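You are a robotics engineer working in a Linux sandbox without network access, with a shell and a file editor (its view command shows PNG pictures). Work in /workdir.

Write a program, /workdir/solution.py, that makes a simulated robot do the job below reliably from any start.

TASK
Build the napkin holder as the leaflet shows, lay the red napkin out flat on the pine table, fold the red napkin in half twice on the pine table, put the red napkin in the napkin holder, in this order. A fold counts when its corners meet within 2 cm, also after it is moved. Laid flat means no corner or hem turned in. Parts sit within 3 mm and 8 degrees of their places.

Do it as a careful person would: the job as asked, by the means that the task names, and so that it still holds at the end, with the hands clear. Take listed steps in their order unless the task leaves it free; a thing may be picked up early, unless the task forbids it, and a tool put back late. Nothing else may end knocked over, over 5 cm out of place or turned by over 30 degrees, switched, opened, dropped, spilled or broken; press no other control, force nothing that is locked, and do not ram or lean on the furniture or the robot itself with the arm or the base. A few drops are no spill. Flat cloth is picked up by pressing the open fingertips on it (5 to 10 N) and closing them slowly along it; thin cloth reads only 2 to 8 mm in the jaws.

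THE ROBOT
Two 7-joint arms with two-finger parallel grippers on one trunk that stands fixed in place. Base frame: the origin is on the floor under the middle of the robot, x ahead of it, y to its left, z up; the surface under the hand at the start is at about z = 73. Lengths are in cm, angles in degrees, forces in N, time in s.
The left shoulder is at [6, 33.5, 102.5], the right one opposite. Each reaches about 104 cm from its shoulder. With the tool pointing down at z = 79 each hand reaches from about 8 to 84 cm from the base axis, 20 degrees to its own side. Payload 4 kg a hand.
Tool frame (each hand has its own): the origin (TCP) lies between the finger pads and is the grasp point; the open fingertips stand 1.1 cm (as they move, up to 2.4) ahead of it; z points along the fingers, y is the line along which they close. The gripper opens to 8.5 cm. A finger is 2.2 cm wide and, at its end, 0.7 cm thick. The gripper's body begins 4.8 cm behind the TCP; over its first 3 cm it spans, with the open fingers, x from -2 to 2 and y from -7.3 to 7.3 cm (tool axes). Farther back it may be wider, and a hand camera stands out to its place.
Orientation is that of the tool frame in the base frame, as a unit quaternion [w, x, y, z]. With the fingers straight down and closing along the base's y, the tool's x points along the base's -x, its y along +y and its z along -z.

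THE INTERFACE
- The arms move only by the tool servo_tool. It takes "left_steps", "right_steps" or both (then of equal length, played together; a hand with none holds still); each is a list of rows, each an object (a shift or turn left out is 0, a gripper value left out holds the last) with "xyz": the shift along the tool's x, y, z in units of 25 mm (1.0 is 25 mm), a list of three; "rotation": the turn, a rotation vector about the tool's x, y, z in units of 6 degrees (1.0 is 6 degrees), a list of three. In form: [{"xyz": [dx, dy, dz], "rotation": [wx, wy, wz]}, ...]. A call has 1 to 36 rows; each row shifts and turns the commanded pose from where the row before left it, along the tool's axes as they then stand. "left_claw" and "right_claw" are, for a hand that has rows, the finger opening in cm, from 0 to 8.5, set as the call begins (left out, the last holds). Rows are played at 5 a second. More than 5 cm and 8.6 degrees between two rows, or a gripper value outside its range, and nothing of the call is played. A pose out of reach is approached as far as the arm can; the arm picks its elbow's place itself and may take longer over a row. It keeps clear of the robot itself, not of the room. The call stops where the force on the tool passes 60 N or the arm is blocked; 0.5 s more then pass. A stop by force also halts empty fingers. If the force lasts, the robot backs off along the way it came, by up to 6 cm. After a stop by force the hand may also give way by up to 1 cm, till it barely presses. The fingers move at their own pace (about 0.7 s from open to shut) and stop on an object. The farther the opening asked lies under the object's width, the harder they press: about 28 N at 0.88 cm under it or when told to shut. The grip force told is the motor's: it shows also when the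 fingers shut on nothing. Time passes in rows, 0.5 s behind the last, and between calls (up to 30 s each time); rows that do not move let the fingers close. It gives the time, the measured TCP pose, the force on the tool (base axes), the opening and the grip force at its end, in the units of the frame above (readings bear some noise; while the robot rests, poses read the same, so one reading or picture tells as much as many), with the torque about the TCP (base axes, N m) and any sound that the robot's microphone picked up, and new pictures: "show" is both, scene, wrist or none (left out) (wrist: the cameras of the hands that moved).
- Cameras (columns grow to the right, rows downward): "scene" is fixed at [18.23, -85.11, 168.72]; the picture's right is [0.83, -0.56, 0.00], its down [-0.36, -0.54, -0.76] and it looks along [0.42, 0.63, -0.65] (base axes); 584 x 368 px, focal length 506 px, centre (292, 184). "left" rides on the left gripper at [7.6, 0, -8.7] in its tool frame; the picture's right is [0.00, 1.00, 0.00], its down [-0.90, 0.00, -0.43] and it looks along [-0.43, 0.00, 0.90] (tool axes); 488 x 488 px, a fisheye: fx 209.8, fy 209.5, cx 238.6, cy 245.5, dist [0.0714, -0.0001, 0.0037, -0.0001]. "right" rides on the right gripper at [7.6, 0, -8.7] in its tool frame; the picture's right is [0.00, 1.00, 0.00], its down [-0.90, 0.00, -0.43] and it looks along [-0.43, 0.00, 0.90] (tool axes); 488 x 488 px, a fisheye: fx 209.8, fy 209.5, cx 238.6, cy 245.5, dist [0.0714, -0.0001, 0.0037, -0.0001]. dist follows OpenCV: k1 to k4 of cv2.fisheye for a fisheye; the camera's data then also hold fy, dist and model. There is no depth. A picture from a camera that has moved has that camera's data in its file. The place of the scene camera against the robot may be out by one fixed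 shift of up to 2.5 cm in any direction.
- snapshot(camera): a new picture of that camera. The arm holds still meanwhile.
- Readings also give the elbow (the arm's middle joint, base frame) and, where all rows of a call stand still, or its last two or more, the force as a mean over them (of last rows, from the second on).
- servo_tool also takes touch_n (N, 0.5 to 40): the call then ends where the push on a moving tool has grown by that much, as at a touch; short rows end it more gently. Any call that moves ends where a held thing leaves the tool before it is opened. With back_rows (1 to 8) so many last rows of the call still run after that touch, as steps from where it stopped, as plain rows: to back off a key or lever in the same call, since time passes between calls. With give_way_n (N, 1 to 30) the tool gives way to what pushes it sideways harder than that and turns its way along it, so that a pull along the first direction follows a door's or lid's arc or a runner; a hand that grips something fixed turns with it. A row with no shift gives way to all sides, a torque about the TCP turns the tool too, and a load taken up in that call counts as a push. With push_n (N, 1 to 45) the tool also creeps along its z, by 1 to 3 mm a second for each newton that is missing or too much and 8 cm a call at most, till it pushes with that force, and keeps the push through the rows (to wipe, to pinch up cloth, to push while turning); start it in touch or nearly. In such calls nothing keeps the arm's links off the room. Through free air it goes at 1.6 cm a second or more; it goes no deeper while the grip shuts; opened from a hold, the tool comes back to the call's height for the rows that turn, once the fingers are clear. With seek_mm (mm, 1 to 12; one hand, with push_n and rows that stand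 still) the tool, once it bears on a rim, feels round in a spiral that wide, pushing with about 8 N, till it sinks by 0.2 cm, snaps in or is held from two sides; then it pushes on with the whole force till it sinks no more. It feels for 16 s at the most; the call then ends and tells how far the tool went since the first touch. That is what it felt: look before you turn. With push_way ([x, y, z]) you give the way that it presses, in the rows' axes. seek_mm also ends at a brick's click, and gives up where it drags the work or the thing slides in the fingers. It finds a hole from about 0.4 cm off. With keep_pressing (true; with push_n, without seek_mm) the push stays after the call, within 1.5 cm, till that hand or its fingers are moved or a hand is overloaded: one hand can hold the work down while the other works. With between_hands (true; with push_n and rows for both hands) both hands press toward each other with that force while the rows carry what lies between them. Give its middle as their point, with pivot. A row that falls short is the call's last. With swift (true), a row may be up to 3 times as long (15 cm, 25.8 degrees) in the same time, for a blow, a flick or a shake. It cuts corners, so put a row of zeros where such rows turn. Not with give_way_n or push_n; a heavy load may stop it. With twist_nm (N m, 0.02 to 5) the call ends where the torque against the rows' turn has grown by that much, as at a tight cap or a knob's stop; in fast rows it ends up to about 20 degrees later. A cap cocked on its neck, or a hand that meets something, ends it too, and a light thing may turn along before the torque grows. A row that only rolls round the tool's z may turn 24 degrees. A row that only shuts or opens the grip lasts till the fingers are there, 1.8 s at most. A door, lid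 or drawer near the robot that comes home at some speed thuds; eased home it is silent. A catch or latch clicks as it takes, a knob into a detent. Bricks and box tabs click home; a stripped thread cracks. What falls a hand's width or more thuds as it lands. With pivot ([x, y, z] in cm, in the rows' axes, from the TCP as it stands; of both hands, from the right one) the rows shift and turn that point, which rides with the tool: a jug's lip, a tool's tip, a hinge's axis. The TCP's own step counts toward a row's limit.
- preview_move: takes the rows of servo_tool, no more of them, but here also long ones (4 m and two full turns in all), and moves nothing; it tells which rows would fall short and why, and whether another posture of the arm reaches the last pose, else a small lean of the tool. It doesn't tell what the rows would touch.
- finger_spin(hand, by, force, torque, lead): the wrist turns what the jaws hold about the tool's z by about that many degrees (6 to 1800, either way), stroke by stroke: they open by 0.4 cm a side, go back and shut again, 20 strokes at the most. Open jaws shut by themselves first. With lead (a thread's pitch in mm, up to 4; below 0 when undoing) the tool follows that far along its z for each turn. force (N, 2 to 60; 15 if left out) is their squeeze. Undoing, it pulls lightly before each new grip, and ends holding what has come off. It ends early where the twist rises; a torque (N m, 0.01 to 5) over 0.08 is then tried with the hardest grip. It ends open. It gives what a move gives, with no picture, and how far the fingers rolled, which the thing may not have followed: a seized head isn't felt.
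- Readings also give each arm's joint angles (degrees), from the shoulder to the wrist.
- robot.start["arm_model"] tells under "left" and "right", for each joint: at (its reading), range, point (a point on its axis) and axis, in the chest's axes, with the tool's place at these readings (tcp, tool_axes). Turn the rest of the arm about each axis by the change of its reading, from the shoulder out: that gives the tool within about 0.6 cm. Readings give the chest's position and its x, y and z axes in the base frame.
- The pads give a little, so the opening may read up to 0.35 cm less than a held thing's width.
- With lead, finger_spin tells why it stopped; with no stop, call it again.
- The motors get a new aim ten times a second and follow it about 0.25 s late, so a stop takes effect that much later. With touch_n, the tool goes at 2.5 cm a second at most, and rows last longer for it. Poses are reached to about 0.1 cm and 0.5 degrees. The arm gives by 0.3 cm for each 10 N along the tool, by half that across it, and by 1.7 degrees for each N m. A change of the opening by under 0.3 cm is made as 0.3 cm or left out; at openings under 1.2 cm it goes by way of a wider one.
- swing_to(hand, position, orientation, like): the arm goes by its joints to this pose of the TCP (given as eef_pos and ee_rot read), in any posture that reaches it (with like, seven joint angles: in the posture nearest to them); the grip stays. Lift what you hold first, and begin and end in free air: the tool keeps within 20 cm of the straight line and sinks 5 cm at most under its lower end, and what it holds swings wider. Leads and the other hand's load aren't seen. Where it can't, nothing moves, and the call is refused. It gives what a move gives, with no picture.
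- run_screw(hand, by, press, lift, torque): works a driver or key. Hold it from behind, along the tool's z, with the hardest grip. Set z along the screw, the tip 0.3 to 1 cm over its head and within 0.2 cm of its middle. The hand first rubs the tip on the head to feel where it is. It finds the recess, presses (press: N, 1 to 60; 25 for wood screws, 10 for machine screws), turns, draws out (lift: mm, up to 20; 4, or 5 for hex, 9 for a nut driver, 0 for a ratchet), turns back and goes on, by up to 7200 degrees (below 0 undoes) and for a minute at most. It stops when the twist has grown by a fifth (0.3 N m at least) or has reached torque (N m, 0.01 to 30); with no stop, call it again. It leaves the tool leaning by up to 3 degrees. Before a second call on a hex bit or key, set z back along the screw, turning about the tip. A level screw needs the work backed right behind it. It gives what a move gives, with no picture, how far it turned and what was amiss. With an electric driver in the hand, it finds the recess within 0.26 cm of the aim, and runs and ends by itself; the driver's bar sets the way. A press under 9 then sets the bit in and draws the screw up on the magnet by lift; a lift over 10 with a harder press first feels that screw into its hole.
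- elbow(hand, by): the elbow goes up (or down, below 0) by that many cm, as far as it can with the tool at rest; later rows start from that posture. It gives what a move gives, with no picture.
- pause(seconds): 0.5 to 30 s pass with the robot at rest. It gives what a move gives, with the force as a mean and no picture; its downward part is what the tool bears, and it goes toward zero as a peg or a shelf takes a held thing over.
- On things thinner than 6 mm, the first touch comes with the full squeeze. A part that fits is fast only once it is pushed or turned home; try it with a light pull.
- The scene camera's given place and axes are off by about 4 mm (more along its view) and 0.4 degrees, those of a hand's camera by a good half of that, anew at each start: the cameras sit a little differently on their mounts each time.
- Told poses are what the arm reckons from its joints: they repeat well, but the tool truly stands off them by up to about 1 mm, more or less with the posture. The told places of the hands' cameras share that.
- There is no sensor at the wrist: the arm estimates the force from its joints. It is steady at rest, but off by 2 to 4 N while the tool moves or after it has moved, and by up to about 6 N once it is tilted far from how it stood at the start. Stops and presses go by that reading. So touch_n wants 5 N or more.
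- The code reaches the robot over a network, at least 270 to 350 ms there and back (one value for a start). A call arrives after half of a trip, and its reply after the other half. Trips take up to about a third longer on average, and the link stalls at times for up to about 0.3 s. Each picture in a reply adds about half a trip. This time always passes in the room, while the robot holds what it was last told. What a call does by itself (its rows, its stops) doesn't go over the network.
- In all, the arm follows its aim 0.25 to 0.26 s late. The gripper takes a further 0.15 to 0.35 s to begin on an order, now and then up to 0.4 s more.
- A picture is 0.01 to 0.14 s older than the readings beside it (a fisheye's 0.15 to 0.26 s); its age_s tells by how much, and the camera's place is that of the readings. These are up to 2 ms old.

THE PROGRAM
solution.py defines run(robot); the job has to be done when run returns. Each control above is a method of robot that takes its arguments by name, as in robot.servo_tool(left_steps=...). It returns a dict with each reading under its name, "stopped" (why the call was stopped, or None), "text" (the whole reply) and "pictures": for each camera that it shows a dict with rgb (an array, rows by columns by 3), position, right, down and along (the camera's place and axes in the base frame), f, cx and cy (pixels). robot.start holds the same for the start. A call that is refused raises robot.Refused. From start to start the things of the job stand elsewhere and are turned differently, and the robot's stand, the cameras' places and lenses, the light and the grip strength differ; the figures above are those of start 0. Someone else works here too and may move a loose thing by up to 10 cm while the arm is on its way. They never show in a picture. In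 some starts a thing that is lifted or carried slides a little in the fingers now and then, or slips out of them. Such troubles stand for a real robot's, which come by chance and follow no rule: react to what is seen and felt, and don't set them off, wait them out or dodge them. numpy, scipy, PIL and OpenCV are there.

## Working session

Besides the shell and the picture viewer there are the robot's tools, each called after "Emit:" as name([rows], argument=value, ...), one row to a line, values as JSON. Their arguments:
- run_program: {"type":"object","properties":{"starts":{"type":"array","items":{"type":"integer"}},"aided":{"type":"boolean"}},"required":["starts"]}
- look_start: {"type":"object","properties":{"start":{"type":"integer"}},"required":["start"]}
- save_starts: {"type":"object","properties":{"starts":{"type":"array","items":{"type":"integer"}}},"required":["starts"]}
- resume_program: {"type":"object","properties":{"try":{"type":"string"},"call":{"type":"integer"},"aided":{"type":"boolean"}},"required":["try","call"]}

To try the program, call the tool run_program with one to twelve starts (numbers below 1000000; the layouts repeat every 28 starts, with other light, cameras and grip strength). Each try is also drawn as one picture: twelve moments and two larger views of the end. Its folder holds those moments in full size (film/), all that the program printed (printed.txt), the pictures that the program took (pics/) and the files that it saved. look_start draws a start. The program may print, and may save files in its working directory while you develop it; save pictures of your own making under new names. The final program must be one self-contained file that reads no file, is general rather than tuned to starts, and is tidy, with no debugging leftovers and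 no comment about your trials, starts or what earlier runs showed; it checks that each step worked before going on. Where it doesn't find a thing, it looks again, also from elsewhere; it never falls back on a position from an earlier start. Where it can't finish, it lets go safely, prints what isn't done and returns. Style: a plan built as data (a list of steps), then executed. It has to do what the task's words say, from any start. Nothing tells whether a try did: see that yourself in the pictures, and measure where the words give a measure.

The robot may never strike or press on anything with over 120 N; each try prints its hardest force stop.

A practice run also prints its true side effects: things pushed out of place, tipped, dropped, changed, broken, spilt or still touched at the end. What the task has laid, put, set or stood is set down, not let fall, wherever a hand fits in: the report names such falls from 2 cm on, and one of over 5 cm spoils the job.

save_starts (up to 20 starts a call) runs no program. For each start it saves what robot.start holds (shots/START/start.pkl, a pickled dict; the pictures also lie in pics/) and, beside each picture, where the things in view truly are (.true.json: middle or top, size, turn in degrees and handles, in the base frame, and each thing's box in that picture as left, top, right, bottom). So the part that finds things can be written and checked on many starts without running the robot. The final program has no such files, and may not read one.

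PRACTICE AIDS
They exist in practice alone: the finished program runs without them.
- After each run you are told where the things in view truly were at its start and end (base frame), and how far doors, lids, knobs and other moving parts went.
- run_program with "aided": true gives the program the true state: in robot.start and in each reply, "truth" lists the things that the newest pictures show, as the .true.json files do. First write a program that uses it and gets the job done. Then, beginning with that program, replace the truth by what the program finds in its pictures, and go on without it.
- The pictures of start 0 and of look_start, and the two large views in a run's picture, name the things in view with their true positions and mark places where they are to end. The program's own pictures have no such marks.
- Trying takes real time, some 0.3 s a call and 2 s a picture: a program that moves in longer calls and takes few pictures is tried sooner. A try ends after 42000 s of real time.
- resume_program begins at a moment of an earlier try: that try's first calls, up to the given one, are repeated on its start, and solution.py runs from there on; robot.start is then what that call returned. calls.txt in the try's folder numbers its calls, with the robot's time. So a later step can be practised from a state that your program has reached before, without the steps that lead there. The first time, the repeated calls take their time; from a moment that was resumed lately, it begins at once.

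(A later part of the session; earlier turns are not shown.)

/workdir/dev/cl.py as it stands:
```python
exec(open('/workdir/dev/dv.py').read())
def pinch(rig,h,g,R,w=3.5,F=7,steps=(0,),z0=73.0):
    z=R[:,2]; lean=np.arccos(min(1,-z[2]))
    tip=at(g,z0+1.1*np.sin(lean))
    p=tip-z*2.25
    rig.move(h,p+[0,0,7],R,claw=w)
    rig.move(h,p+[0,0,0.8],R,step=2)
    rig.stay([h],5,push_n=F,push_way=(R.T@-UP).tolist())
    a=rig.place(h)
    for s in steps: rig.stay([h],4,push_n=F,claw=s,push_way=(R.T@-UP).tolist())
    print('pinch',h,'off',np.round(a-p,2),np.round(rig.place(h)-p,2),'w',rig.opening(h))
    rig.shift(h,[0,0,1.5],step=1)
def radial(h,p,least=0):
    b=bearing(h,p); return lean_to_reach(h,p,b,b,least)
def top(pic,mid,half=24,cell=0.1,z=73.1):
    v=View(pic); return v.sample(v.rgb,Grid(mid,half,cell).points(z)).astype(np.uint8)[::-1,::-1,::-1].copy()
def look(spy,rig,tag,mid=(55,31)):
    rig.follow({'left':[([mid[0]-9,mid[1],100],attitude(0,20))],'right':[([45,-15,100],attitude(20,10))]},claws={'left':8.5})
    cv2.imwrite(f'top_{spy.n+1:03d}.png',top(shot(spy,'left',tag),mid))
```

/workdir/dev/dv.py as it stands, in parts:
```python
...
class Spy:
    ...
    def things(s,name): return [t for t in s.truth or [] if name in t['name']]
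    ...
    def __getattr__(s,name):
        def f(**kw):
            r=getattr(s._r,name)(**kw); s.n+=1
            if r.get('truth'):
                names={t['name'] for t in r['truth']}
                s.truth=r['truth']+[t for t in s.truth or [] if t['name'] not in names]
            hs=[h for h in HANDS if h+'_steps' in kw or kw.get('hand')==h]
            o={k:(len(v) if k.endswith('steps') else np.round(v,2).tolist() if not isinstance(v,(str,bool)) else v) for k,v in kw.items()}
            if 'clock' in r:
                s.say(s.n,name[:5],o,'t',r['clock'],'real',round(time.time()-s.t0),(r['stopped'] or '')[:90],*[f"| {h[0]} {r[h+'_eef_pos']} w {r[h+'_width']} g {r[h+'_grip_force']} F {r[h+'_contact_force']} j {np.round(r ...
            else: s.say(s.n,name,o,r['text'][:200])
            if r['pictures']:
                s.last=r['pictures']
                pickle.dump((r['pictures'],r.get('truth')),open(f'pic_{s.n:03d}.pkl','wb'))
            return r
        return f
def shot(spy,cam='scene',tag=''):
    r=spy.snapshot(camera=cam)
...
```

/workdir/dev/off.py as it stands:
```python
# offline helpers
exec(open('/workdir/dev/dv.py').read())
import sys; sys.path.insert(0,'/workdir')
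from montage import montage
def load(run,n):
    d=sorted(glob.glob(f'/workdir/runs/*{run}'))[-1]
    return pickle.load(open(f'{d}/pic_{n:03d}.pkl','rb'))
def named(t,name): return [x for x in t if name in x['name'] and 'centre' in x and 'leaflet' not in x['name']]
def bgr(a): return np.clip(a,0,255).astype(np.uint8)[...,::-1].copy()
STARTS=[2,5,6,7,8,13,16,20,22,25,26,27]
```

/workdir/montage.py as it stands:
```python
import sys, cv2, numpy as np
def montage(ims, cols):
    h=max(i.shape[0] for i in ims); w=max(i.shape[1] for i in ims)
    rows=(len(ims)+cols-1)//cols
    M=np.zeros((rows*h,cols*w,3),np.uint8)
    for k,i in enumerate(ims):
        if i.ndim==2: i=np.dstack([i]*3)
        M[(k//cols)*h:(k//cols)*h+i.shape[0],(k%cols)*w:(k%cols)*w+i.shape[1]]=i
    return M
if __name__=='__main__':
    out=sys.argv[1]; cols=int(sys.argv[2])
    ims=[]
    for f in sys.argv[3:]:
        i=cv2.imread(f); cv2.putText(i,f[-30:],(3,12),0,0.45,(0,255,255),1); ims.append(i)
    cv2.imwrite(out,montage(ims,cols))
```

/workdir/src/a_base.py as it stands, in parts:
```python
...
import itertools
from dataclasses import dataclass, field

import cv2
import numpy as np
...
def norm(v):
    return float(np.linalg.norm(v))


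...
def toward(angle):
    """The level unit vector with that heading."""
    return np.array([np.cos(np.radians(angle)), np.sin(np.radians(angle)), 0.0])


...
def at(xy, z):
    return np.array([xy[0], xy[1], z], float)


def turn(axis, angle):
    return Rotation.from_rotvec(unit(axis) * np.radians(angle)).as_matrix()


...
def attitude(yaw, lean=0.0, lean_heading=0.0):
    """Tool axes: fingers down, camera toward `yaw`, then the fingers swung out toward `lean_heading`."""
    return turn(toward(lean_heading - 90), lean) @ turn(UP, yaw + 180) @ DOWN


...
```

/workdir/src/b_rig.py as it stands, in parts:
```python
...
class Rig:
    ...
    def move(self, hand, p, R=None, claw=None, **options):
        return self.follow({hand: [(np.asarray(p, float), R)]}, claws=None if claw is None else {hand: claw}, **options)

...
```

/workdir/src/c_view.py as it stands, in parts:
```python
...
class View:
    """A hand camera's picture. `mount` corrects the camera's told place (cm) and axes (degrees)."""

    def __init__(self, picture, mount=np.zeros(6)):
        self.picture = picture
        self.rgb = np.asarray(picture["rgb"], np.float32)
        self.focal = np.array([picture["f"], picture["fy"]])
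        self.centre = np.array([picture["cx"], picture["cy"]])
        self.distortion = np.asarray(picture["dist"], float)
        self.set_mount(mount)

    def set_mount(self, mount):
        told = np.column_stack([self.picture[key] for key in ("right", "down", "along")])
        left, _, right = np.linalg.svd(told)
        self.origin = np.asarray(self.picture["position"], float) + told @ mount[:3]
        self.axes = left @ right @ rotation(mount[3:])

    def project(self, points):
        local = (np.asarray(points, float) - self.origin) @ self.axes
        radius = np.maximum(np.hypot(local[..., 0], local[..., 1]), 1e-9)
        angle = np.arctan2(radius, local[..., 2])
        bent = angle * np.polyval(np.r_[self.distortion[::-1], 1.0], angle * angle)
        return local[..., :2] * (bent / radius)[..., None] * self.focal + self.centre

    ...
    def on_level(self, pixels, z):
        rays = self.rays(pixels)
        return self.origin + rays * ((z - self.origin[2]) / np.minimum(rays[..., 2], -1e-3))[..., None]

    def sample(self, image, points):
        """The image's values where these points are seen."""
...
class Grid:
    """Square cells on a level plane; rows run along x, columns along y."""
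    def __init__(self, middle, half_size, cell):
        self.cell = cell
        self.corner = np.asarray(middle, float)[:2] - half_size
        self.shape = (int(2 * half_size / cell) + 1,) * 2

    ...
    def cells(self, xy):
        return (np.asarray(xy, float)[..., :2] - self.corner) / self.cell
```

View /workdir/v/a.png

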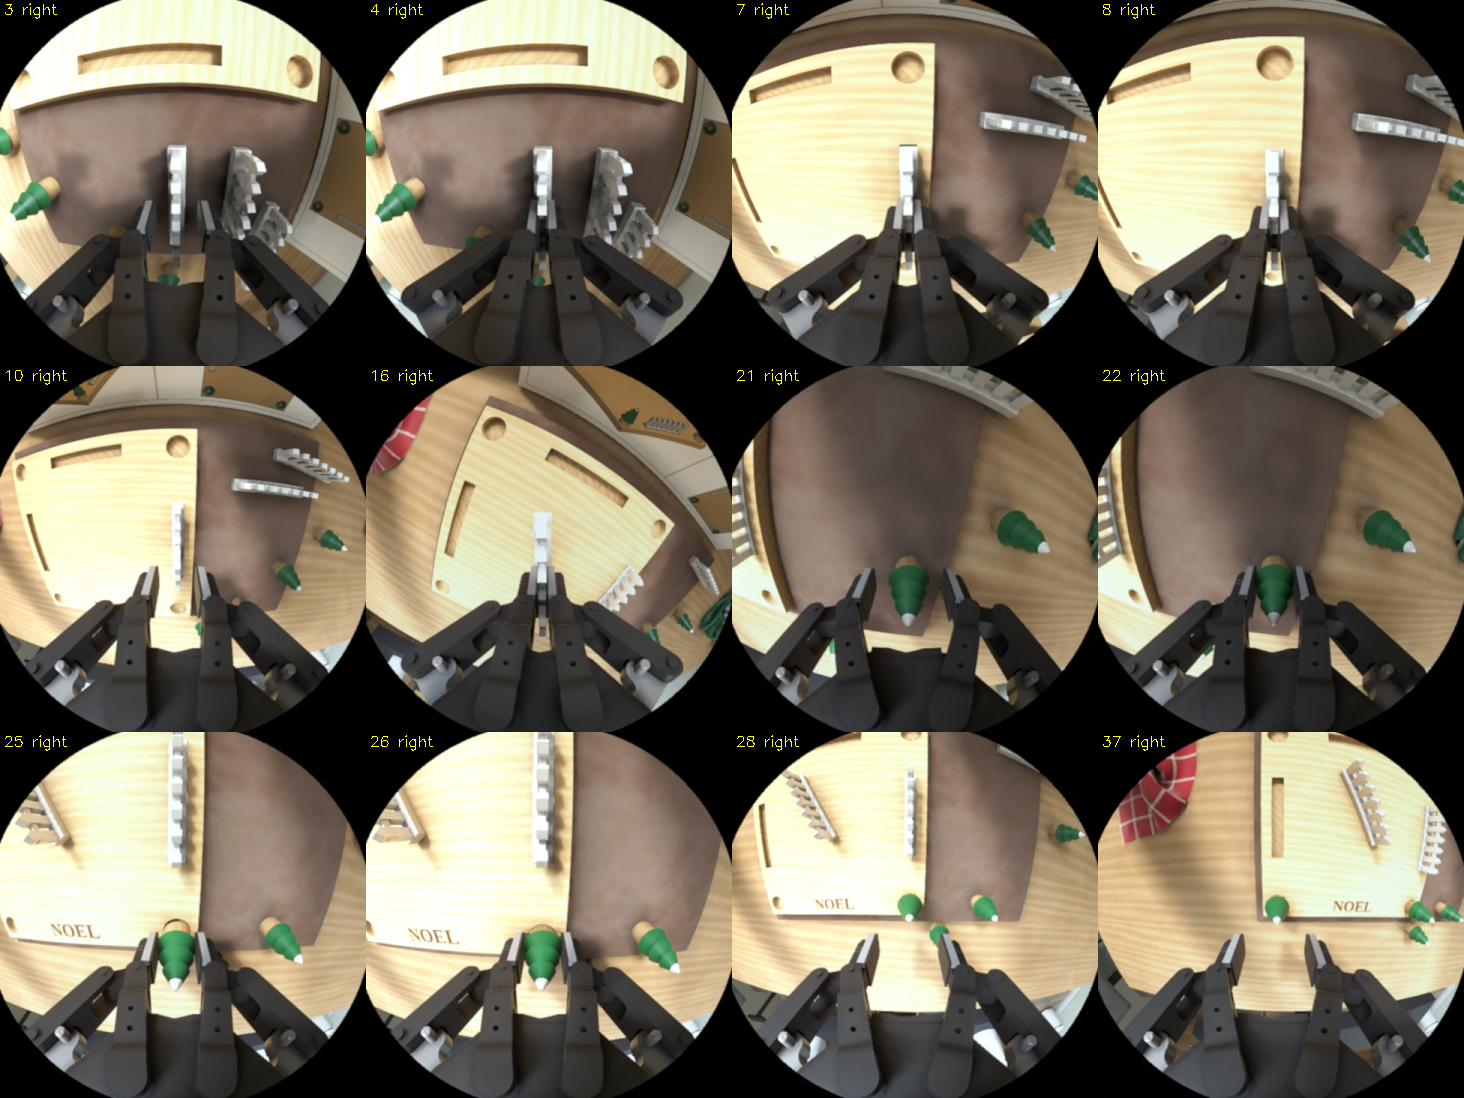

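```bash
cd /workdir; python3 - <<'E'
exec(open('/workdir/dev/off.py').read())
ims=[]
def face(v,c,a,b,w,h,cell=0.015):
    A,B=np.meshgrid(np.arange(-w,w,cell),np.arange(h,-h,-cell))
    im=bgr(v.sample(v.rgb,np.array(c)+A[...,None]*a+B[...,None]*b))
    for k in range(-int(w),int(w)+1):
        q=int((w+k)/cell); cv2.line(im,(q,0),(q,12),(255,0,0),1)
    for k in range(-int(h),int(h)+1):
        q=int((h+k)/cell); cv2.line(im,(0,q),(12,q),(255,0,0),1)
    return im
for s,n in ((7,3),(22,3)):
    p,t=load(f'015_start{s}',n); v=View(p['right'])
    f=[f for f in named(t,'fence') if f['tilt']>80][0]; print(f)
    a=toward(f['yaw']); b=toward(f['yaw']+90)
    ims.append(face(v,np.array(f['centre'])+[0,0,0.5],a,b,5.6,3))
for s,n in ((25,3),(25,2),(26,3),(2,3)):
    p,t=load(f'015_start{s}',n); v=View(p['right'])
    f=[f for f in named(t,'tree') if f['tilt']>80][0]; print(f)
    ims.append(face(v,f['centre'],toward(0),toward(90),5.6,3.6))
cv2.imwrite('v/a.png',montage(ims,2))
E
```

```text
{'name': 'long picket fence', 'centre': [58.1, -49.6, 73.6], 'size': [10.0, 1.4, 4.2], 'yaw': 20.0, 'tilt': 97, 'foot_top_z': [72.6, 74.5]}
{'name': 'long picket fence', 'centre': [76.9, -46.9, 73.6], 'size': [10.0, 1.4, 4.2], 'yaw': 162.0, 'tilt': 97, 'foot_top_z': [72.6, 74.5]}
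{'name': 'turned green tree', 'centre': [70.1, -38.4, 74.3], 'size': [3.2, 3.2, 6.4], 'yaw': -170.0, 'tilt': 104, 'foot_top_z': [71.6, 77.0]}
{'name': 'turned green tree', 'centre': [70.1, -38.4, 74.3], 'size': [3.2, 3.2, 6.4], 'yaw': -170.0, 'tilt': 104, 'foot_top_z': [71.6, 77.0]}
{'name': 'turned green tree', 'centre': [61.9, -41.6, 74.3], 'size': [3.2, 3.2, 6.4], 'yaw': 1.0, 'tilt': 104, 'foot_top_z': [71.7, 76.9]}
{'name': 'turned green tree', 'centre': [58.9, -40.7, 74.3], 'size': [3.2, 3.2, 6.4], 'yaw': -136.0, 'tilt': 104, 'foot_top_z': [71.7, 76.9]}
```

View /workdir/v/a.png

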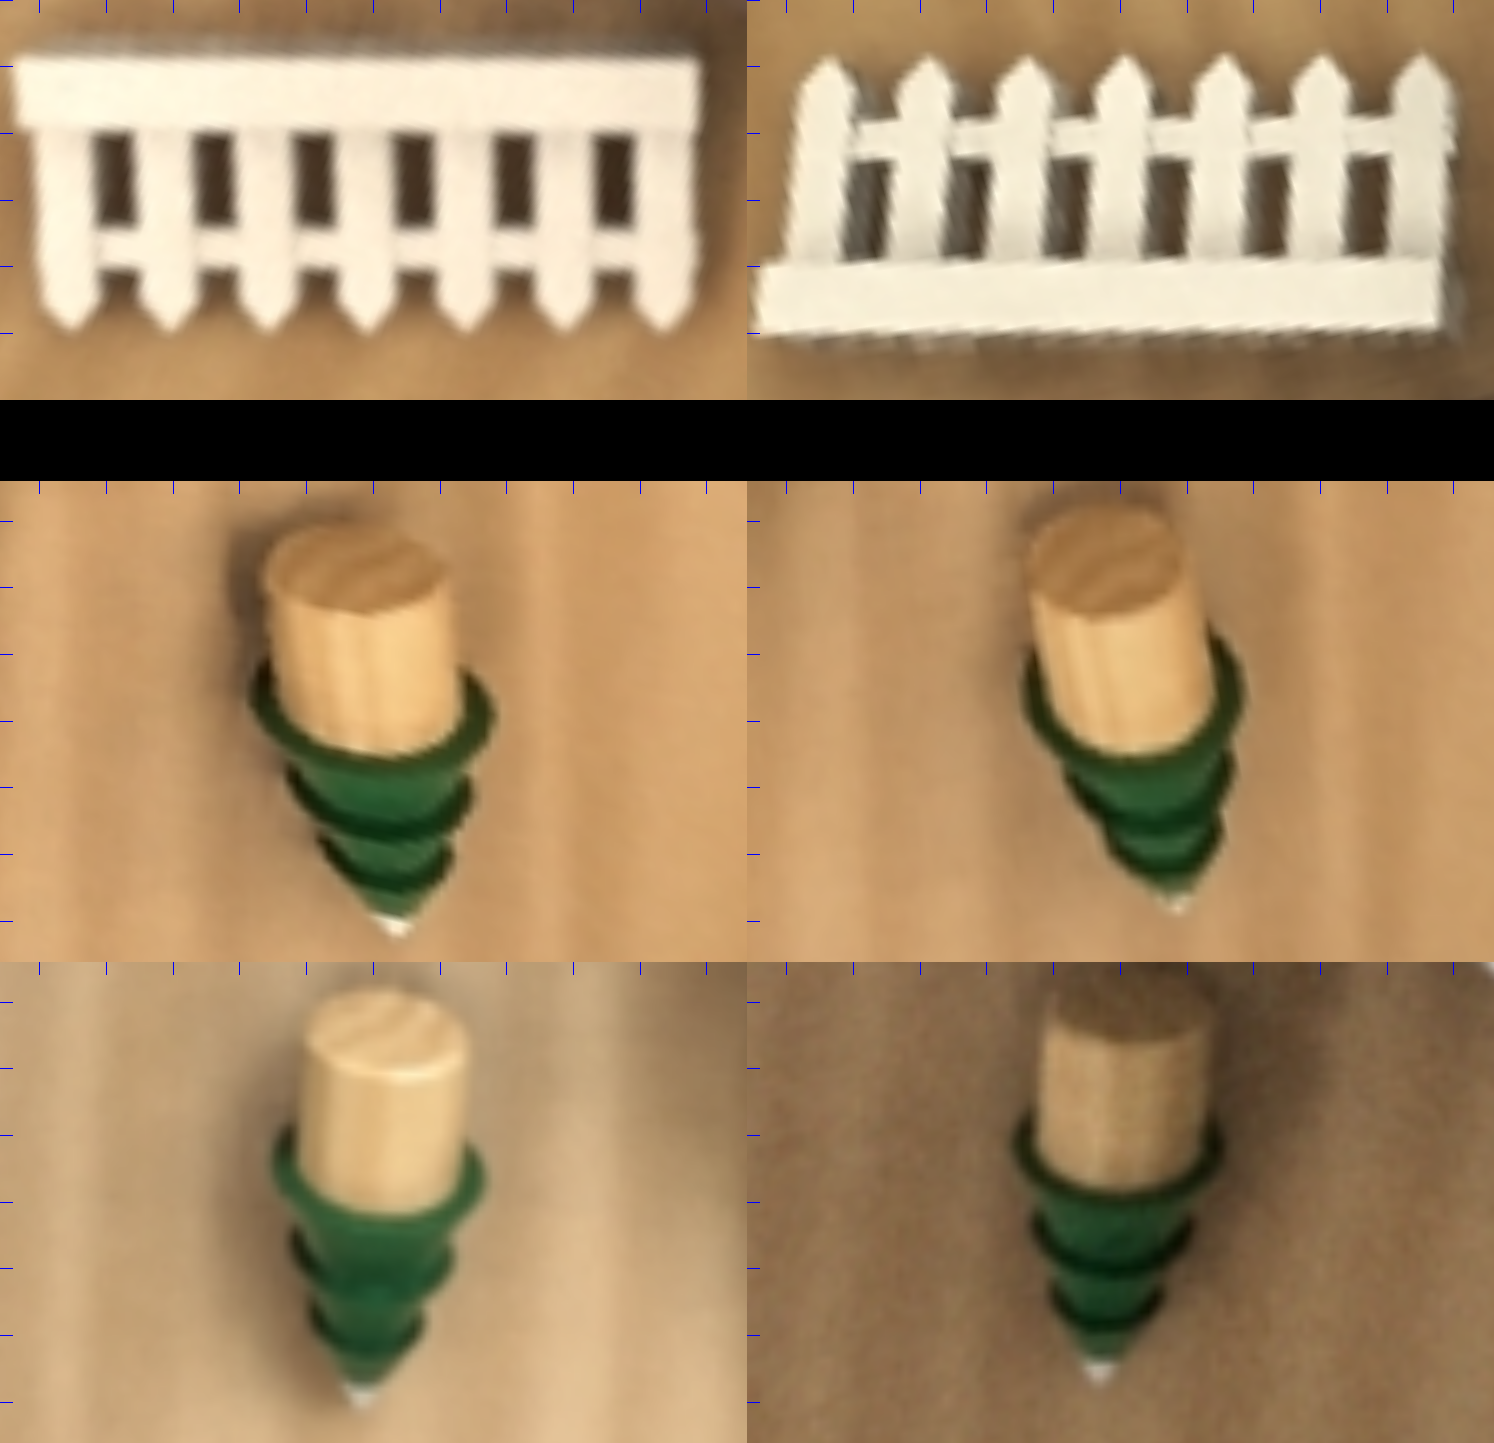

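```bash
cd /workdir; cat > src/d_holder.py <<'E'


# ---------------------------------------------------------------- finding the holder's base

HOLDER_TOP = 75.8
HOLDER_HALF = 13.2
SOCKET_OFFSET = 11.2
SOCKET_DEPTH = 0.8
SLOT_HALF = (5.05, 0.73)
HOLE_RADIUS = 1.27
SLOTS = {"back": (1, 0), "left": (0, 1), "right": (0, -1)}
HOLES = {"back left": (1, 1), "back right": (1, -1), "front left": (-1, 1), "front right": (-1, -1)}


@dataclass
class Holder:
    """The base's top: x runs from its open side to the back, y to the left."""
    middle: np.ndarray
    yaw: float

    def point(self, x, y, z=HOLDER_TOP):
        return at(self.middle, z) + x * toward(self.yaw) + y * toward(self.yaw + 90)

    def local(self, p):
        return ((np.asarray(p)[..., :2] - self.middle) @ turn(UP, self.yaw)[:2, :2])

    def socket(self, name):
        return self.point(*SOCKET_OFFSET * np.array({**SLOTS, **HOLES}[name]))


def holder_edges():
    """Points on the edges of the base's top, and their normals toward the top's bright wood."""
    edges = []

    def rectangle(middle, half, side):
        for axis, sign in itertools.product((0, 1), (-1, 1)):
            normal, along = sign * np.eye(2)[axis], np.eye(2)[1 - axis]
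            span = half[1 - axis] - 0.3
            for s in np.linspace(-span, span, max(4, int(span / 0.3))):
                edges.append(np.r_[middle + normal * half[axis] + along * s, side * normal])

    rectangle(np.zeros(2), (HOLDER_HALF, HOLDER_HALF), -1)
    for x, y in SLOTS.values():
        rectangle(SOCKET_OFFSET * np.array([x, y]), SLOT_HALF[::-1] if x else SLOT_HALF, 1)
    for place, angle in itertools.product(HOLES.values(), range(0, 360, 20)):
        normal = toward(angle)[:2]
        edges.append(np.r_[SOCKET_OFFSET * np.array(place) + HOLE_RADIUS * normal, normal])
    return np.pad(np.reshape(edges, (-1, 2, 2)), ((0, 0), (0, 0), (0, 1))).transpose(1, 0, 2)


EDGE_POINTS, EDGE_NORMALS = holder_edges()


def placed_edges(holder):
    R = turn(UP, holder.yaw)
    return EDGE_POINTS @ R.T + holder.point(0, 0), EDGE_NORMALS @ R.T


def search_holder(view, around, reach):
    """The place within `reach` of a point at which the base's edges match the picture best."""
    grid, kernel = Grid(around, reach + 20, 0.3), Grid((0, 0), 19.5, 0.3)
    points = grid.points(HOLDER_TOP)
    slopes = np.array(np.gradient(cv2.GaussianBlur(view.sample(view.shade, points), (0, 0), 1.0)))
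    slopes *= view.sample(view.clear, points) / (np.hypot(*slopes) + 0.04)
    best = (-np.inf, None)
    for yaw in np.arange(-40, 41, 1.5):
        edge, normals = placed_edges(Holder(np.zeros(2), yaw))
        weights = np.zeros((2,) + kernel.shape, np.float32)
        weights[(slice(None), *np.rint(kernel.cells(edge)).astype(int).T)] = normals[:, :2].T
        score = sum(cv2.matchTemplate(slope, weight, cv2.TM_CCORR) for slope, weight in zip(slopes, weights))
        cell = np.unravel_index(score.argmax(), score.shape)
        if score[cell] > best[0]:
            best = (score[cell], Holder(grid.xy(cell) - kernel.corner, yaw))
    return best[1]


def seen_edges(view, holder, reach):
    """Which edge points show within `reach` of where they are expected, and at which pixels."""
    points, normals = placed_edges(holder)
    offsets = np.arange(-reach, reach + 0.01, 0.03)
    lines = points[:, None] + offsets[:, None] * normals[:, None]
    rise = ndimage.gaussian_filter1d(view.sample(view.shade, lines), 2, order=1, mode="nearest") / 0.03
    peak = rise.argmax(1)
    clear = view.sample(view.clear, lines).min(1) > 0.9
    found = np.flatnonzero(clear & (rise.max(1) > 0.3) & (peak > 1) & (peak < len(offsets) - 2))
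    return found, view.project(lines[found, peak[found]]), clear.sum()


def fit_holder(views, holder, calibrate=False):
    """The base's refined place and the share of its edges that fit; can also correct the camera's mount."""
    def misses(x):
        points, normals = placed_edges(Holder(x[:2], x[2]))
        if calibrate:
            for view in views:
                view.set_mount(x[3:])
        return np.concatenate([np.sum((view.on_level(pixels, HOLDER_TOP) - points[found]) * normals[found], 1)
                               for view, (found, pixels, _) in zip(views, seen)] + [x[3:] * 0.15])

    x = np.r_[holder.middle, holder.yaw, views[0].mount if calibrate else []]
    for reach in (0.9, 0.5, 0.3):
        seen = [seen_edges(view, Holder(x[:2], x[2]), reach) for view in views]
        if sum(len(found) for found, _, _ in seen) < 40:
            return holder, 0.0
        x = optimize.least_squares(misses, x, loss="cauchy", f_scale=reach / 6).x
    return Holder(x[:2], x[2]), np.sum(np.abs(misses(x)) < 0.1) / sum(count for _, _, count in seen)
E
python3 - <<'E'
exec(open('/workdir/dev/off.py').read())
ims=[]
for s in STARTS:
    for n in (1,2,4):
        ims.append(load(f'015_start{s}',n)[0]['right']['rgb'].max(-1))
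a=np.percentile(np.array(ims),85,axis=0)
out=[a.astype(np.uint8)]
for n in (21,22,3,4):
    out.append(bgr(load('016_start0',n)[0]['right']['rgb']))
out=[np.dstack([o]*3) if o.ndim==2 else o for o in out]
for o in out:
    for k in range(0,488,40): cv2.line(o,(k,0),(k,487),(0,90,255),1) ; cv2.line(o,(0,k),(487,k),(0,90,255),1)
cv2.imwrite('v/a.png',montage(out,3))
E
```

```text
(no output)
```

View /workdir/v/a.png

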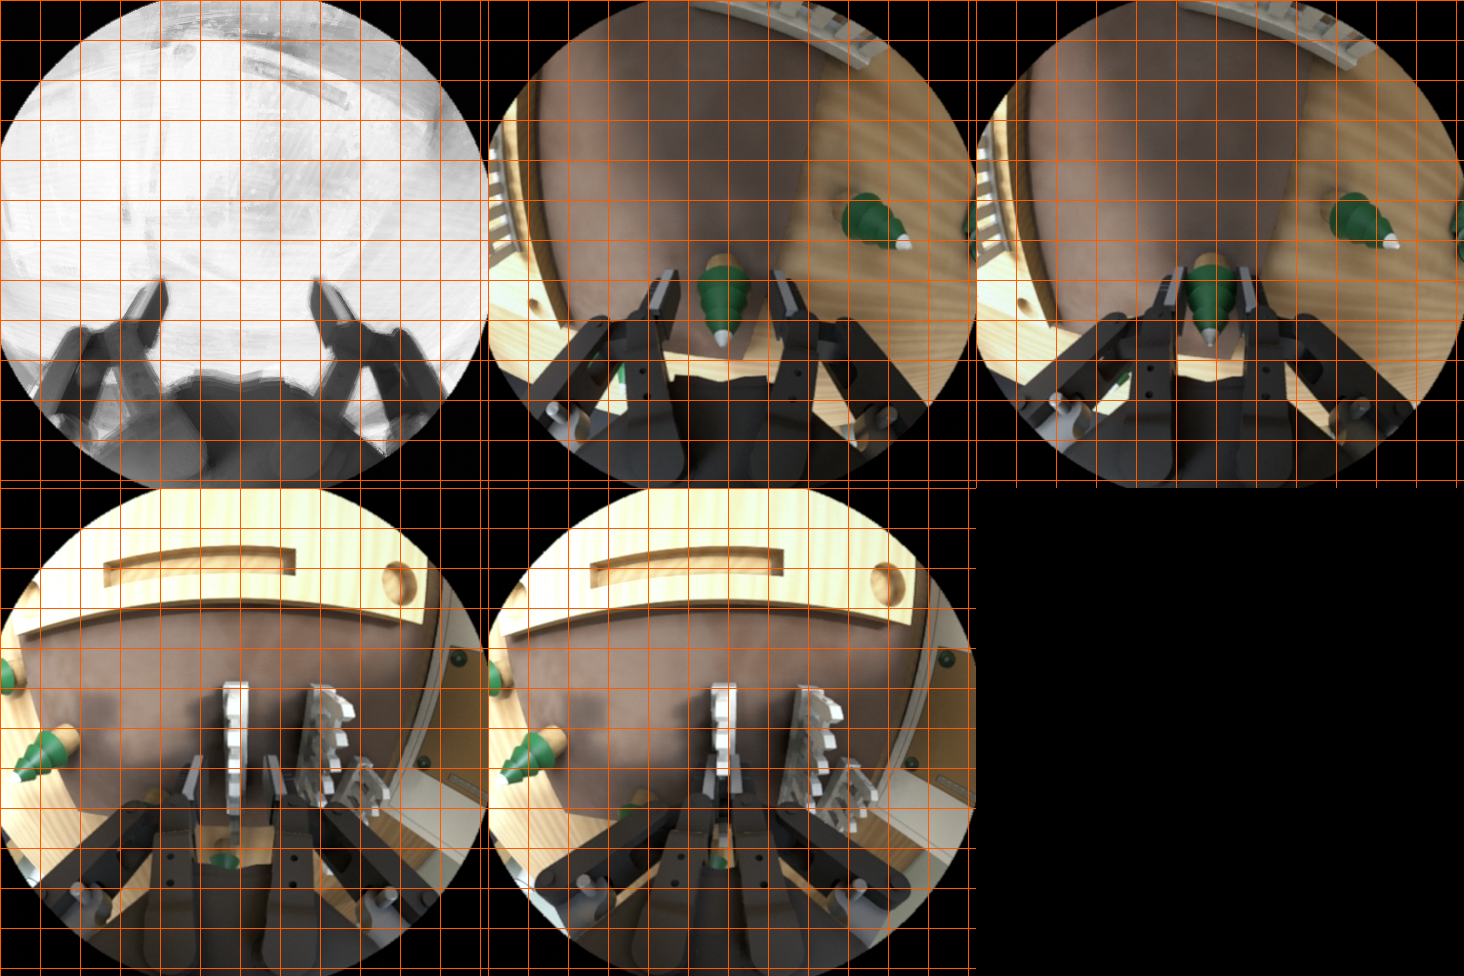

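```bash
cd /workdir; python3 - <<'E'
import re
s=open('src/a_base.py').read()
s+='''

def fingertip(opening):
    """How far ahead of the TCP the fingertips stand."""
    return float(np.sqrt(5.69 ** 2 - (opening / 2 - 0.54) ** 2) - 3.21)


def gripper_boxes(opening):
    """The pad, link, knuckle, body and camera as boxes (low and high corner) on the tool's +y side."""
    inner, tip = opening / 2, fingertip(opening)
    return np.array([[(-1.1, inner, tip - 3.9), (1.1, inner + 0.75, tip)],
                     [(-1.4, inner, tip - 7.0), (1.4, inner + 2.7, tip - 3.9)],
                     [(-2.0, -7.3, -7.8), (2.0, 7.3, -4.5)],
                     [(-4.5, -4.5, -32.0), (4.5, 4.5, -7.8)],
                     [(3.0, -3.0, -14.0), (10.0, 3.0, -7.0)]])


def gripper_gaps(points, boxes):
    """The distance of points (in the tool's axes) from the gripper; negative inside it."""
    points = np.stack([points[..., 0], np.abs(points[..., 1]), points[..., 2]], -1)[..., None, :]
    return np.maximum(boxes[:, 0] - points, points - boxes[:, 1]).max(-1).min(-1)
'''
open('src/a_base.py','w').write(s)
s=open('src/c_view.py').read()
s=s.replace('''    def __init__(self, picture, mount=np.zeros(6)):
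        self.picture = picture
''','''    def __init__(self, picture, tool, opening, mount):
        self.picture, self.tool, self.opening = picture, tool, opening
''').replace('''    def set_mount(self, mount):
''','''    @cached_property
    def shade(self):
        return np.log(self.rgb.mean(-1) + 20)

    @cached_property
    def clear(self):
        """1 where the picture shows the room, 0 where it shows the gripper or the lens's dark rim."""
        p, R = self.tool
        pixels = np.stack(np.indices(self.rgb.shape[:2])[::-1], -1)[::2, ::2]
        origin, rays = (self.origin - p) @ R, self.rays(pixels) @ R
        clear = np.linalg.norm(pixels - self.centre, axis=-1) < 1.15 * self.focal[0]
        for x in (1.4, 0.0, -1.1):
            crossings = origin + rays * ((x - origin[0]) / np.minimum(rays[..., :1], -1e-3))
            clear &= gripper_gaps(crossings, gripper_boxes(self.opening)) > 0.3
        return cv2.resize(clear.astype(np.float32), self.rgb.shape[1::-1])

    def set_mount(self, mount):
        self.mount = mount
''')
open('src/c_view.py','w').write(s)
s=open('src/a_base.py').read().replace('from dataclasses import dataclass, field\n','from dataclasses import dataclass, field\nfrom functools import cached_property\n')
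open('src/a_base.py','w').write(s)
s=open('dev/off.py').read()
s+='''
CAM=np.array([[0,1,0],[-0.903,0,-0.43],[-0.43,0,0.903]]).T
def mkview(pic,opening=8.5,mount=np.zeros(6)):
    told=np.column_stack([pic[k] for k in ("right","down","along")]); R=told@CAM.T
    return View(pic,pic.get('tool',(np.array(pic['position'])-R@[7.6,0,-8.7],R)),pic.get('opening',opening),mount)
'''
open('dev/off.py','w').write(s)
E
cat > dev/t_holder.py <<'E'
exec(open('/workdir/dev/off.py').read())
M={}
for s in STARTS:
    t0=time.time()
    vs=[mkview(load(f'015_start{s}',n)[0]['right']) for n in (1,4,5)]
    t=named(load(f'015_start{s}',4)[1],'napkin holder')[0]
    h=search_holder(vs[0],(67,-6),18); t1=time.time()
    h1,q1=fit_holder(vs[:1],h)
    h2,q2=fit_holder(vs,h1,True)
    e=lambda h:np.round(np.r_[h.middle-t['centre'][:2],h.yaw-t['yaw']-90],2)
    M[s]=vs[0].mount
    print(s,e(h),e(h1),round(q1,2),e(h2),round(q2,2),np.round(vs[0].mount,2),[np.round(np.r_[(r:=fit_holder([v],h2))[0].middle-h2.middle,r[1]],2).tolist() for v in vs[:1]+[mkview(load(f'015_start{s}',2)[0]['right'],8.5,M[s])]],round(t1-t0,1),round(time.time()-t1,1))
pickle.dump(M,open('/workdir/dev/mounts.pkl','wb'))
E
python3 dev/t_holder.py; python3 - <<'E'
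exec(open('/workdir/dev/off.py').read())
out=[]
for n,w in ((1,8.5),(21,5.5),(4,.6)):
    v=mkview(load('016_start0',n)[0]['right'],w); out.append(bgr(v.rgb+(1-v.clear)[...,None]*[90,0,0]))
cv2.imwrite('v/a.png',montage(out,3))
E
```

```text
2 [ 0.2  0.  -0.5] [ 0.03 -0.11  0.44] 0.86 [0.09 0.19 0.72] 0.8 [ 0.15 -0.13 -0.23 -0.16 -0.08 -0.51] [[-0.03, -0.14, 0.78], [0.17, -0.39, 0.78]] 0.4 0.9
5 [ 0. -0.  0.] [ 0.31  0.24 -0.02] 0.4 [ 0.15 -0.03  0.44] 0.75 [ 0.1  -0.29  0.45  0.12  0.02 -0.47] [[-0.02, -0.08, 0.81], [-0.01, -0.3, 0.85]] 0.4 1.0
6 [ 0.1 -0.3 -0.5] [ 0.09 -0.38  0.03] 0.78 [ 0.03 -0.05  0.49] 0.84 [-0.15 -0.02 -0.1  -0.11 -0.06 -0.25] [[-0.01, -0.05, 0.84], [0.27, 0.01, 0.72]] 0.4 0.7
7 [ 0.2 -0.1  0. ] [ 0.11 -0.2   0.65] 0.86 [0.06 0.02 1.37] 0.78 [ 0.19 -0.1   0.14 -0.01 -0.24 -0.72] [[-0.03, -0.06, 0.97], [-0.04, -0.3, 0.89]] 0.4 0.9
8 [ 0.1 -0.3 -0.5] [-0.02 -0.25 -0.13] 0.72 [ 0.08 -0.01  0.69] 0.83 [ 0.08  0.06 -0.14  0.2  -0.03 -0.51] [[-0.02, -0.09, 0.89], [-0.09, 0.03, 0.83]] 0.4 0.7
13 [ 0.2  0.3 -0.5] [ 0.18  0.2  -0.29] 0.6 [-0.11 -0.01  0.46] 0.86 [-0.21 -0.03  0.44  0.02  0.34 -0.06] [[0.13, 0.11, 0.87], [0.07, 0.15, 0.83]] 0.4 0.7
16 [ 0.2  0.  -0.5] [ 0.16  0.02 -0.01] 0.86 [ 0.24 -0.08 -0.19] 0.86 [ 0.15 -0.    0.1   0.   -0.21  0.19] [[-0.01, -0.04, 0.91], [-0.07, -0.11, 0.87]] 0.4 0.8
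20 [0.3 0.3 0. ] [0.4  0.13 0.04] 0.89 [ 0.14 -0.13 -0.4 ] 0.94 [ 0.12  0.14  0.12 -0.27 -0.06  0.32] [[-0.01, -0.0, 0.95], [-0.05, 0.02, 0.85]] 0.4 0.7
22 [ 0.4 -0.4 -1.5] [ 0.26 -0.38 -1.94] 0.91 [-0.11 -0.05  2.22] 0.66 [ 0.09 -0.55 -0.07 -1.12  0.96 -2.24] [[-0.17, 0.04, 0.78], [0.15, -0.07, 0.44]] 0.4 0.9
25 [ 0.2  0.4 -1. ] [ 0.3   0.23 -0.47] 0.56 [-0.02 -0.02 -0.5 ] 0.99 [ 0.05  0.06  0.37  0.03  0.1  -0.01] [[0.0, 0.02, 0.95], [0.24, -0.11, 0.85]] 0.4 0.8
26 [ 0.   0.3 -1. ] [-0.02  0.05 -0.56] 0.88 [ 0.2  -0.05 -0.61] 0.75 [ 0.44 -0.01 -0.07  0.03 -0.39  0.24] [[-0.02, -0.15, 0.8], [0.16, -0.03, 0.62]] 0.4 0.9
27 [-0.2  0.1 -0.5] [-0.11  0.14  0.05] 0.85 [-0.15  0.09  0.83] 0.66 [ 0.21  0.29 -0.07  0.34  0.2  -0.37] [[-0.02, -0.07, 0.91], [0.07, -0.18, 0.87]] 0.5 1.3
```

View /workdir/v/a.png

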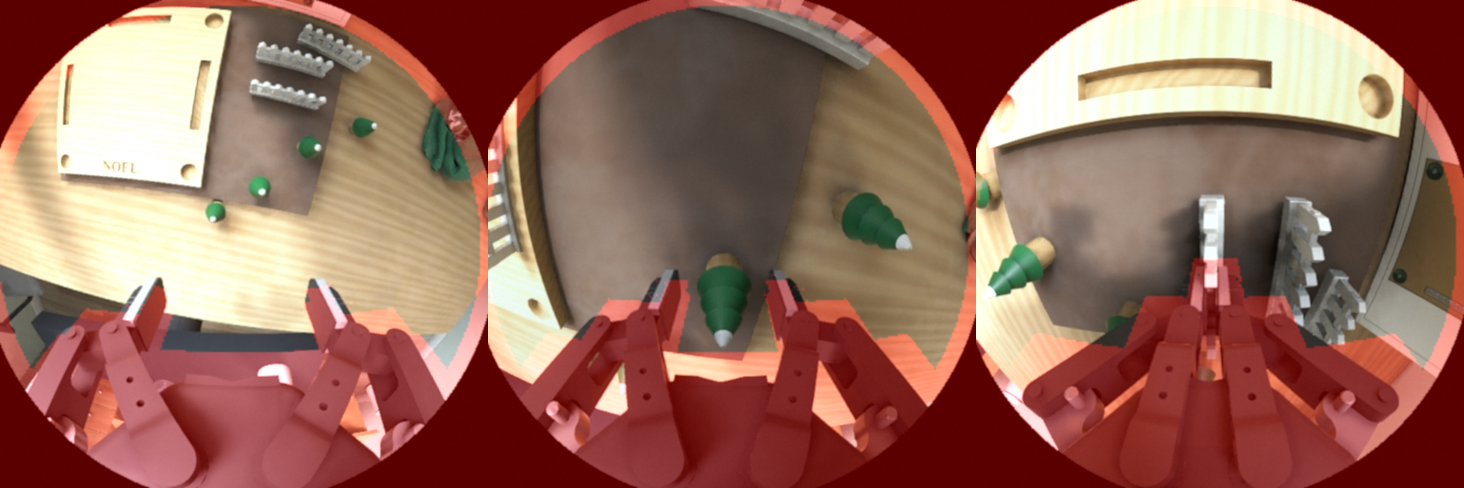

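```bash
cd /workdir; python3 - <<'E'
s=open('dev/dv.py').read()
s=s.replace("""                s.last=r['pictures']
""","""                s.last=r['pictures']
                for c,p in r['pictures'].items():
                    if c!='scene' and 'left_eef_pos' in r:
                        w,x,y,z=r[c+'_ee_rot']; p['tool']=(np.array(r[c+'_eef_pos']),Rotation.from_quat([x,y,z,w]).as_matrix()); p['opening']=r[c+'_width']
""")
open('dev/dv.py','w').write(s)
s=open('src/a_base.py').read()
s=s.replace("""(1.1, inner + 0.75, tip)],
""","""(1.1, inner + 0.8, tip)],
                     [(-1.1, inner, tip - 3.9), (1.1, inner + 1.3, tip - 2.0)],
""").replace("The pad, link, knuckle, body and camera as boxes","Fingertip, pad, link, knuckles, body and camera as boxes")
open('src/a_base.py','w').write(s)
E
cat > solution.py <<'E'
exec(open('/workdir/dev/cl.py').read())
def run(robot):
    spy=Spy(robot); rig=Rig(spy)
    def see(p,R):
        rig.move('right',p,R); r=spy.snapshot(camera='right')
        if not see.n: print(list(r)[:6])
        see.n=1
    see.n=0
    see([58,-18,97],attitude(0,15))
    h=np.array(spy.things('napkin holder')[0]['centre'])
    see(at(h+[-4,-20,0],90),attitude(-90,10,0))
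    see(at(h+[-4,2,0],88),attitude(-80,15,20))
    see(at(h+[-4,-7,0],88),attitude(100,10,20))
    see(at(h+[-4,-34,0],90),attitude(80,10,0))
E
```

```text
(no output)
```

Emit:
run_program(starts=[22,7,8,27], aided=true)

```text
start 22: the program ran to its end; ended at 21 s after 10 calls; force stops 0; side effects: none; picture: runs/017_start22/film.png
truly, at the start (base frame, cm): napkin holder middle [72.1, -11.5, 75.0], turned -94.0 degrees; long picket fence middle [66.9, -38.8, 76.3], turned 118.0 degrees; long picket fence middle [78.9, -30.6, 76.3], turned -1.0 degrees; long picket fence middle [76.9, -46.9, 73.6], turned 162.0 degrees; turned green tree middle [73.8, -35.1, 77.4], turned -111.0 degrees; turned green tree middle [66.1, -46.8, 76.2], turned 56.0 degrees; turned green tree middle [54.0, -23.2, 76.2], turned 72.0 degrees; turned green tree middle [50.8, -31.0, 76.2], turned -42.0 degrees; red napkin middle [88.5, 22.4, 74.4], its own corners [[91.2, 25.4, 73.0], [95.7, 18.2, 73.4], [91.0, 9.9, 73.3], [78.3, 32.1, 73.2]], 34% lying open; pine table top [67.3, -32.5, 73.0], turned -94.0 degrees; napkin holder top [72.1, -11.5, 75.8], turned -94.0 degrees; brown project board middle [71.4, -19.8, 73.6], turned -94.0 degrees
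truly, at the end (base frame, cm): napkin holder middle [72.1, -11.5, 75.0], turned -94.0 degrees; long picket fence middle [66.9, -38.8, 76.3], turned 118.0 degrees; long picket fence middle [78.9, -30.6, 76.3], turned -1.0 degrees; long picket fence middle [76.9, -46.9, 73.6], turned 162.0 degrees; turned green tree middle [73.8, -35.1, 77.4], turned -111.0 degrees; turned green tree middle [66.1, -46.8, 76.2], turned 56.0 degrees; turned green tree middle [54.0, -23.2, 76.2], turned 72.0 degrees; turned green tree middle [50.8, -31.0, 76.2], turned -42.0 degrees; red napkin middle [88.5, 22.4, 74.4], its own corners [[91.2, 25.4, 73.0], [95.7, 18.2, 73.4], [91.0, 9.9, 73.3], [78.3, 32.1, 73.2]], 34% lying open; pine table top [67.3, -32.5, 73.0], turned -94.0 degrees; napkin holder top [72.1, -11.5, 75.8], turned -94.0 degrees; green t-shirt middle [77.2, -70.2, 76.3], its own corners (two of the hem, then the upper outer ends) [[70.7, -70.4, 73.1], [75.5, -70.3, 73.1], [79.8, -80.4, 73.1], [72.4, -62.5, 73.1]], the middle of its top edge [85.0, -72.1, 73.2], 19% lying open; brown project board middle [71.4, -19.8, 73.6], turned -94.0 degrees; napkin holder leaflet middle [97.8, -21.8, 86.3], turned -94.0 degrees
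['stopped', 'text', 'taken', 'truth', 'pictures']

start 7: the program ran to its end; ended at 23 s after 10 calls; force stops 0; side effects: none; picture: runs/017_start7/film.png
truly, at the start (base frame, cm): napkin holder middle [65.4, -14.5, 75.0], turned -97.0 degrees; long picket fence middle [58.1, -49.6, 73.6], turned 20.0 degrees; long picket fence middle [67.6, -40.7, 76.3], turned 112.0 degrees; long picket fence middle [74.4, -41.9, 76.3], turned 63.0 degrees; turned green tree middle [61.0, -34.4, 77.4], turned -56.0 degrees; turned green tree middle [59.7, -40.2, 77.4], turned -69.0 degrees; turned green tree middle [54.5, -34.1, 77.4], turned -164.0 degrees; turned green tree middle [47.8, -22.8, 76.2], turned -117.0 degrees; red napkin middle [76.7, 23.4, 74.6], its own corners [[79.9, 24.8, 73.1], [81.3, 17.2, 73.1], [73.6, 13.2, 73.1], [72.3, 35.4, 73.1]], 31% lying open; pine table top [60.5, -33.8, 73.0], turned -96.0 degrees; napkin holder top [65.4, -14.5, 75.8], turned -97.0 degrees; brown project board middle [64.5, -22.7, 73.6], turned -97.0 degrees
truly, at the end (base frame, cm): napkin holder middle [65.4, -14.5, 75.0], turned -97.0 degrees; long picket fence middle [58.1, -49.6, 73.6], turned 20.0 degrees; long picket fence middle [67.6, -40.7, 76.3], turned 112.0 degrees; long picket fence middle [74.4, -41.9, 76.3], turned 63.0 degrees; turned green tree middle [61.0, -34.4, 77.4], turned -56.0 degrees; turned green tree middle [59.7, -40.2, 77.4], turned -69.0 degrees; turned green tree middle [54.5, -34.1, 77.4], turned -164.0 degrees; turned green tree middle [47.8, -22.8, 76.2], turned -117.0 degrees; red napkin middle [76.7, 23.4, 74.6], its own corners [[79.9, 24.8, 73.1], [81.3, 17.2, 73.1], [73.6, 13.2, 73.1], [72.3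, 35.4, 73.1]], 31% lying open; pine table top [60.5, -33.8, 73.0], turned -96.0 degrees; napkin holder top [65.4, -14.5, 75.8], turned -97.0 degrees; green t-shirt middle [69.1, -71.8, 76.3], its own corners (two of the hem, then the upper outer ends) [[62.6, -71.7, 73.1], [67.4, -71.8, 73.1], [71.4, -82.1, 73.1], [64.6, -64.0, 73.1]], the middle of its top edge [76.8, -74.0, 73.2], 19% lying open; brown project board middle [64.5, -22.7, 73.6], turned -97.0 degrees; napkin holder leaflet middle [90.6, -27.5, 86.3], turned -97.0 degrees
['stopped', 'text', 'taken', 'truth', 'pictures']

start 8: the program ran to its end; ended at 22 s after 10 calls; force stops 0; side effects: none; picture: runs/017_start8/film.png
truly, at the start (base frame, cm): napkin holder middle [66.1, -6.8, 75.0], turned -89.0 degrees; long picket fence middle [76.5, -41.9, 73.6], turned 163.0 degrees; long picket fence middle [63.2, -43.1, 75.1], turned -17.0 degrees; long picket fence middle [66.4, -27.4, 76.3], turned -113.0 degrees; turned green tree middle [74.7, -31.6, 77.4], turned 13.0 degrees; turned green tree middle [60.3, -33.5, 77.4], turned 37.0 degrees; turned green tree middle [45.5, -32.0, 76.2], turned 172.0 degrees; turned green tree middle [54.9, -24.3, 77.4], turned -127.0 degrees; red napkin middle [71.9, 26.6, 74.7], its own corners [[75.7, 28.3, 73.0], [77.5, 20.5, 73.1], [70.6, 19.1, 73.0], [63.1, 38.8, 73.1]], 35% lying open; pine table top [63.5, -28.2, 73.0], turned -89.0 degrees; napkin holder top [66.1, -6.8, 75.8], turned -89.0 degrees; brown project board middle [66.3, -15.1, 73.6], turned -89.0 degrees
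truly, at the end (base frame, cm): napkin holder middle [66.1, -6.8, 75.0], turned -89.0 degrees; long picket fence middle [76.5, -41.9, 73.6], turned 163.0 degrees; long picket fence middle [63.2, -43.1, 75.1], turned -17.0 degrees; long picket fence middle [66.4, -27.4, 76.3], turned -113.0 degrees; turned green tree middle [74.7, -31.6, 77.4], turned 13.0 degrees; turned green tree middle [60.3, -33.5, 77.4], turned 37.0 degrees; turned green tree middle [45.5, -32.0, 76.2], turned 172.0 degrees; turned green tree middle [54.9, -24.3, 77.4], turned -127.0 degrees; red napkin middle [71.9, 26.6, 74.7], its own corners [[75.7, 28.3, 73.0], [77.5, 20.5, 73.1], [70.6, 19.1, 73.0], [63.1, 38.8, 73.1]], 35% lying open; pine table top [63.5, -28.2, 73.0], turned -89.0 degrees; napkin holder top [66.1, -6.8, 75.8], turned -89.0 degrees; brown project board middle [66.3, -15.1, 73.6], turned -89.0 degrees; green t-shirt middle [77.1, -64.8, 76.3], its own corners (two of the hem, then the upper outer ends) [[70.6, -65.6, 73.1], [75.4, -65.0, 73.1], [80.7, -74.7, 73.1], [71.6, -57.6, 73.1]], the middle of its top edge [85.0, -65.9, 73.2], 19% lying open; napkin holder leaflet middle [92.8, -14.5, 86.3], turned -89.0 degrees
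['stopped', 'text', 'taken', 'truth', 'pictures']

start 27: the program ran to its end; ended at 23 s after 10 calls; force stops 0; side effects: none; picture: runs/017_start27/film.png
truly, at the start (base frame, cm): napkin holder middle [67.0, -9.9, 75.0], turned -92.0 degrees; long picket fence middle [75.7, -27.8, 76.3], turned -12.0 degrees; long picket fence middle [65.8, -33.9, 76.3], turned -178.0 degrees; long picket fence middle [76.1, -43.5, 75.8], turned -39.0 degrees; turned green tree middle [61.0, -39.6, 77.4], turned -33.0 degrees; turned green tree middle [67.1, -44.0, 76.2], turned 18.0 degrees; turned green tree middle [49.7, -27.4, 76.2], turned 81.0 degrees; turned green tree middle [49.7, -35.4, 76.2], turned 8.0 degrees; red napkin middle [72.0, 29.5, 74.4], its own corners [[76.4, 33.6, 73.1], [79.7, 25.1, 73.4], [70.3, 23.3, 73.1], [62.7, 39.7, 73.2]], 36% lying open; pine table top [63.2, -31.1, 73.0], turned -92.0 degrees; napkin holder top [67.0, -9.9, 75.8], turned -92.0 degrees; brown project board middle [66.7, -18.2, 73.6], turned -92.0 degrees; green t-shirt middle [74.7, -68.4, 76.3], its own corners (two of the hem, then the upper outer ends) [[68.1, -68.8, 73.1], [73.0, -68.5, 73.1], [77.7, -78.5, 73.1], [69.5, -60.9, 73.1]], the middle of its top edge [82.5, -70.0, 73.2], 19% lying open
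truly, at the end (base frame, cm): napkin holder middle [67.0, -9.9, 75.0], turned -92.0 degrees; long picket fence middle [75.7, -27.8, 76.3], turned -12.0 degrees; long picket fence middle [65.8, -33.9, 76.3], turned -178.0 degrees; long picket fence middle [76.1, -43.5, 75.8], turned -39.0 degrees; turned green tree middle [61.0, -39.6, 77.4], turned -33.0 degrees; turned green tree middle [67.1, -44.0, 76.2], turned 18.0 degrees; turned green tree middle [49.7, -27.4, 76.2], turned 81.0 degrees; turned green tree middle [49.7, -35.4, 76.2], turned 8.0 degrees; red napkin middle [72.0, 29.5, 74.4], its own corners [[76.4, 33.6, 73.1], [79.7, 25.1, 73.4], [70.3, 23.3, 73.1], [62.7, 39.7, 73.2]], 36% lying open; pine table top [63.2, -31.1, 73.0], turned -92.0 degrees; napkin holder top [67.0, -9.9, 75.8], turned -92.0 degrees; green t-shirt middle [74.7, -68.4, 76.3], its own corners (two of the hem, then the upper outer ends) [[68.1, -68.8, 73.1], [73.0, -68.5, 73.1], [77.7, -78.5, 73.1], [69.5, -60.9, 73.1]], the middle of its top edge [82.5, -70.0, 73.2], 19% lying open; brown project board middle [66.7, -18.2, 73.6], turned -92.0 degrees; napkin holder leaflet middle [93.6, -21.8, 86.3], turned -92.0 degrees
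['stopped', 'text', 'taken', 'truth', 'pictures']
```

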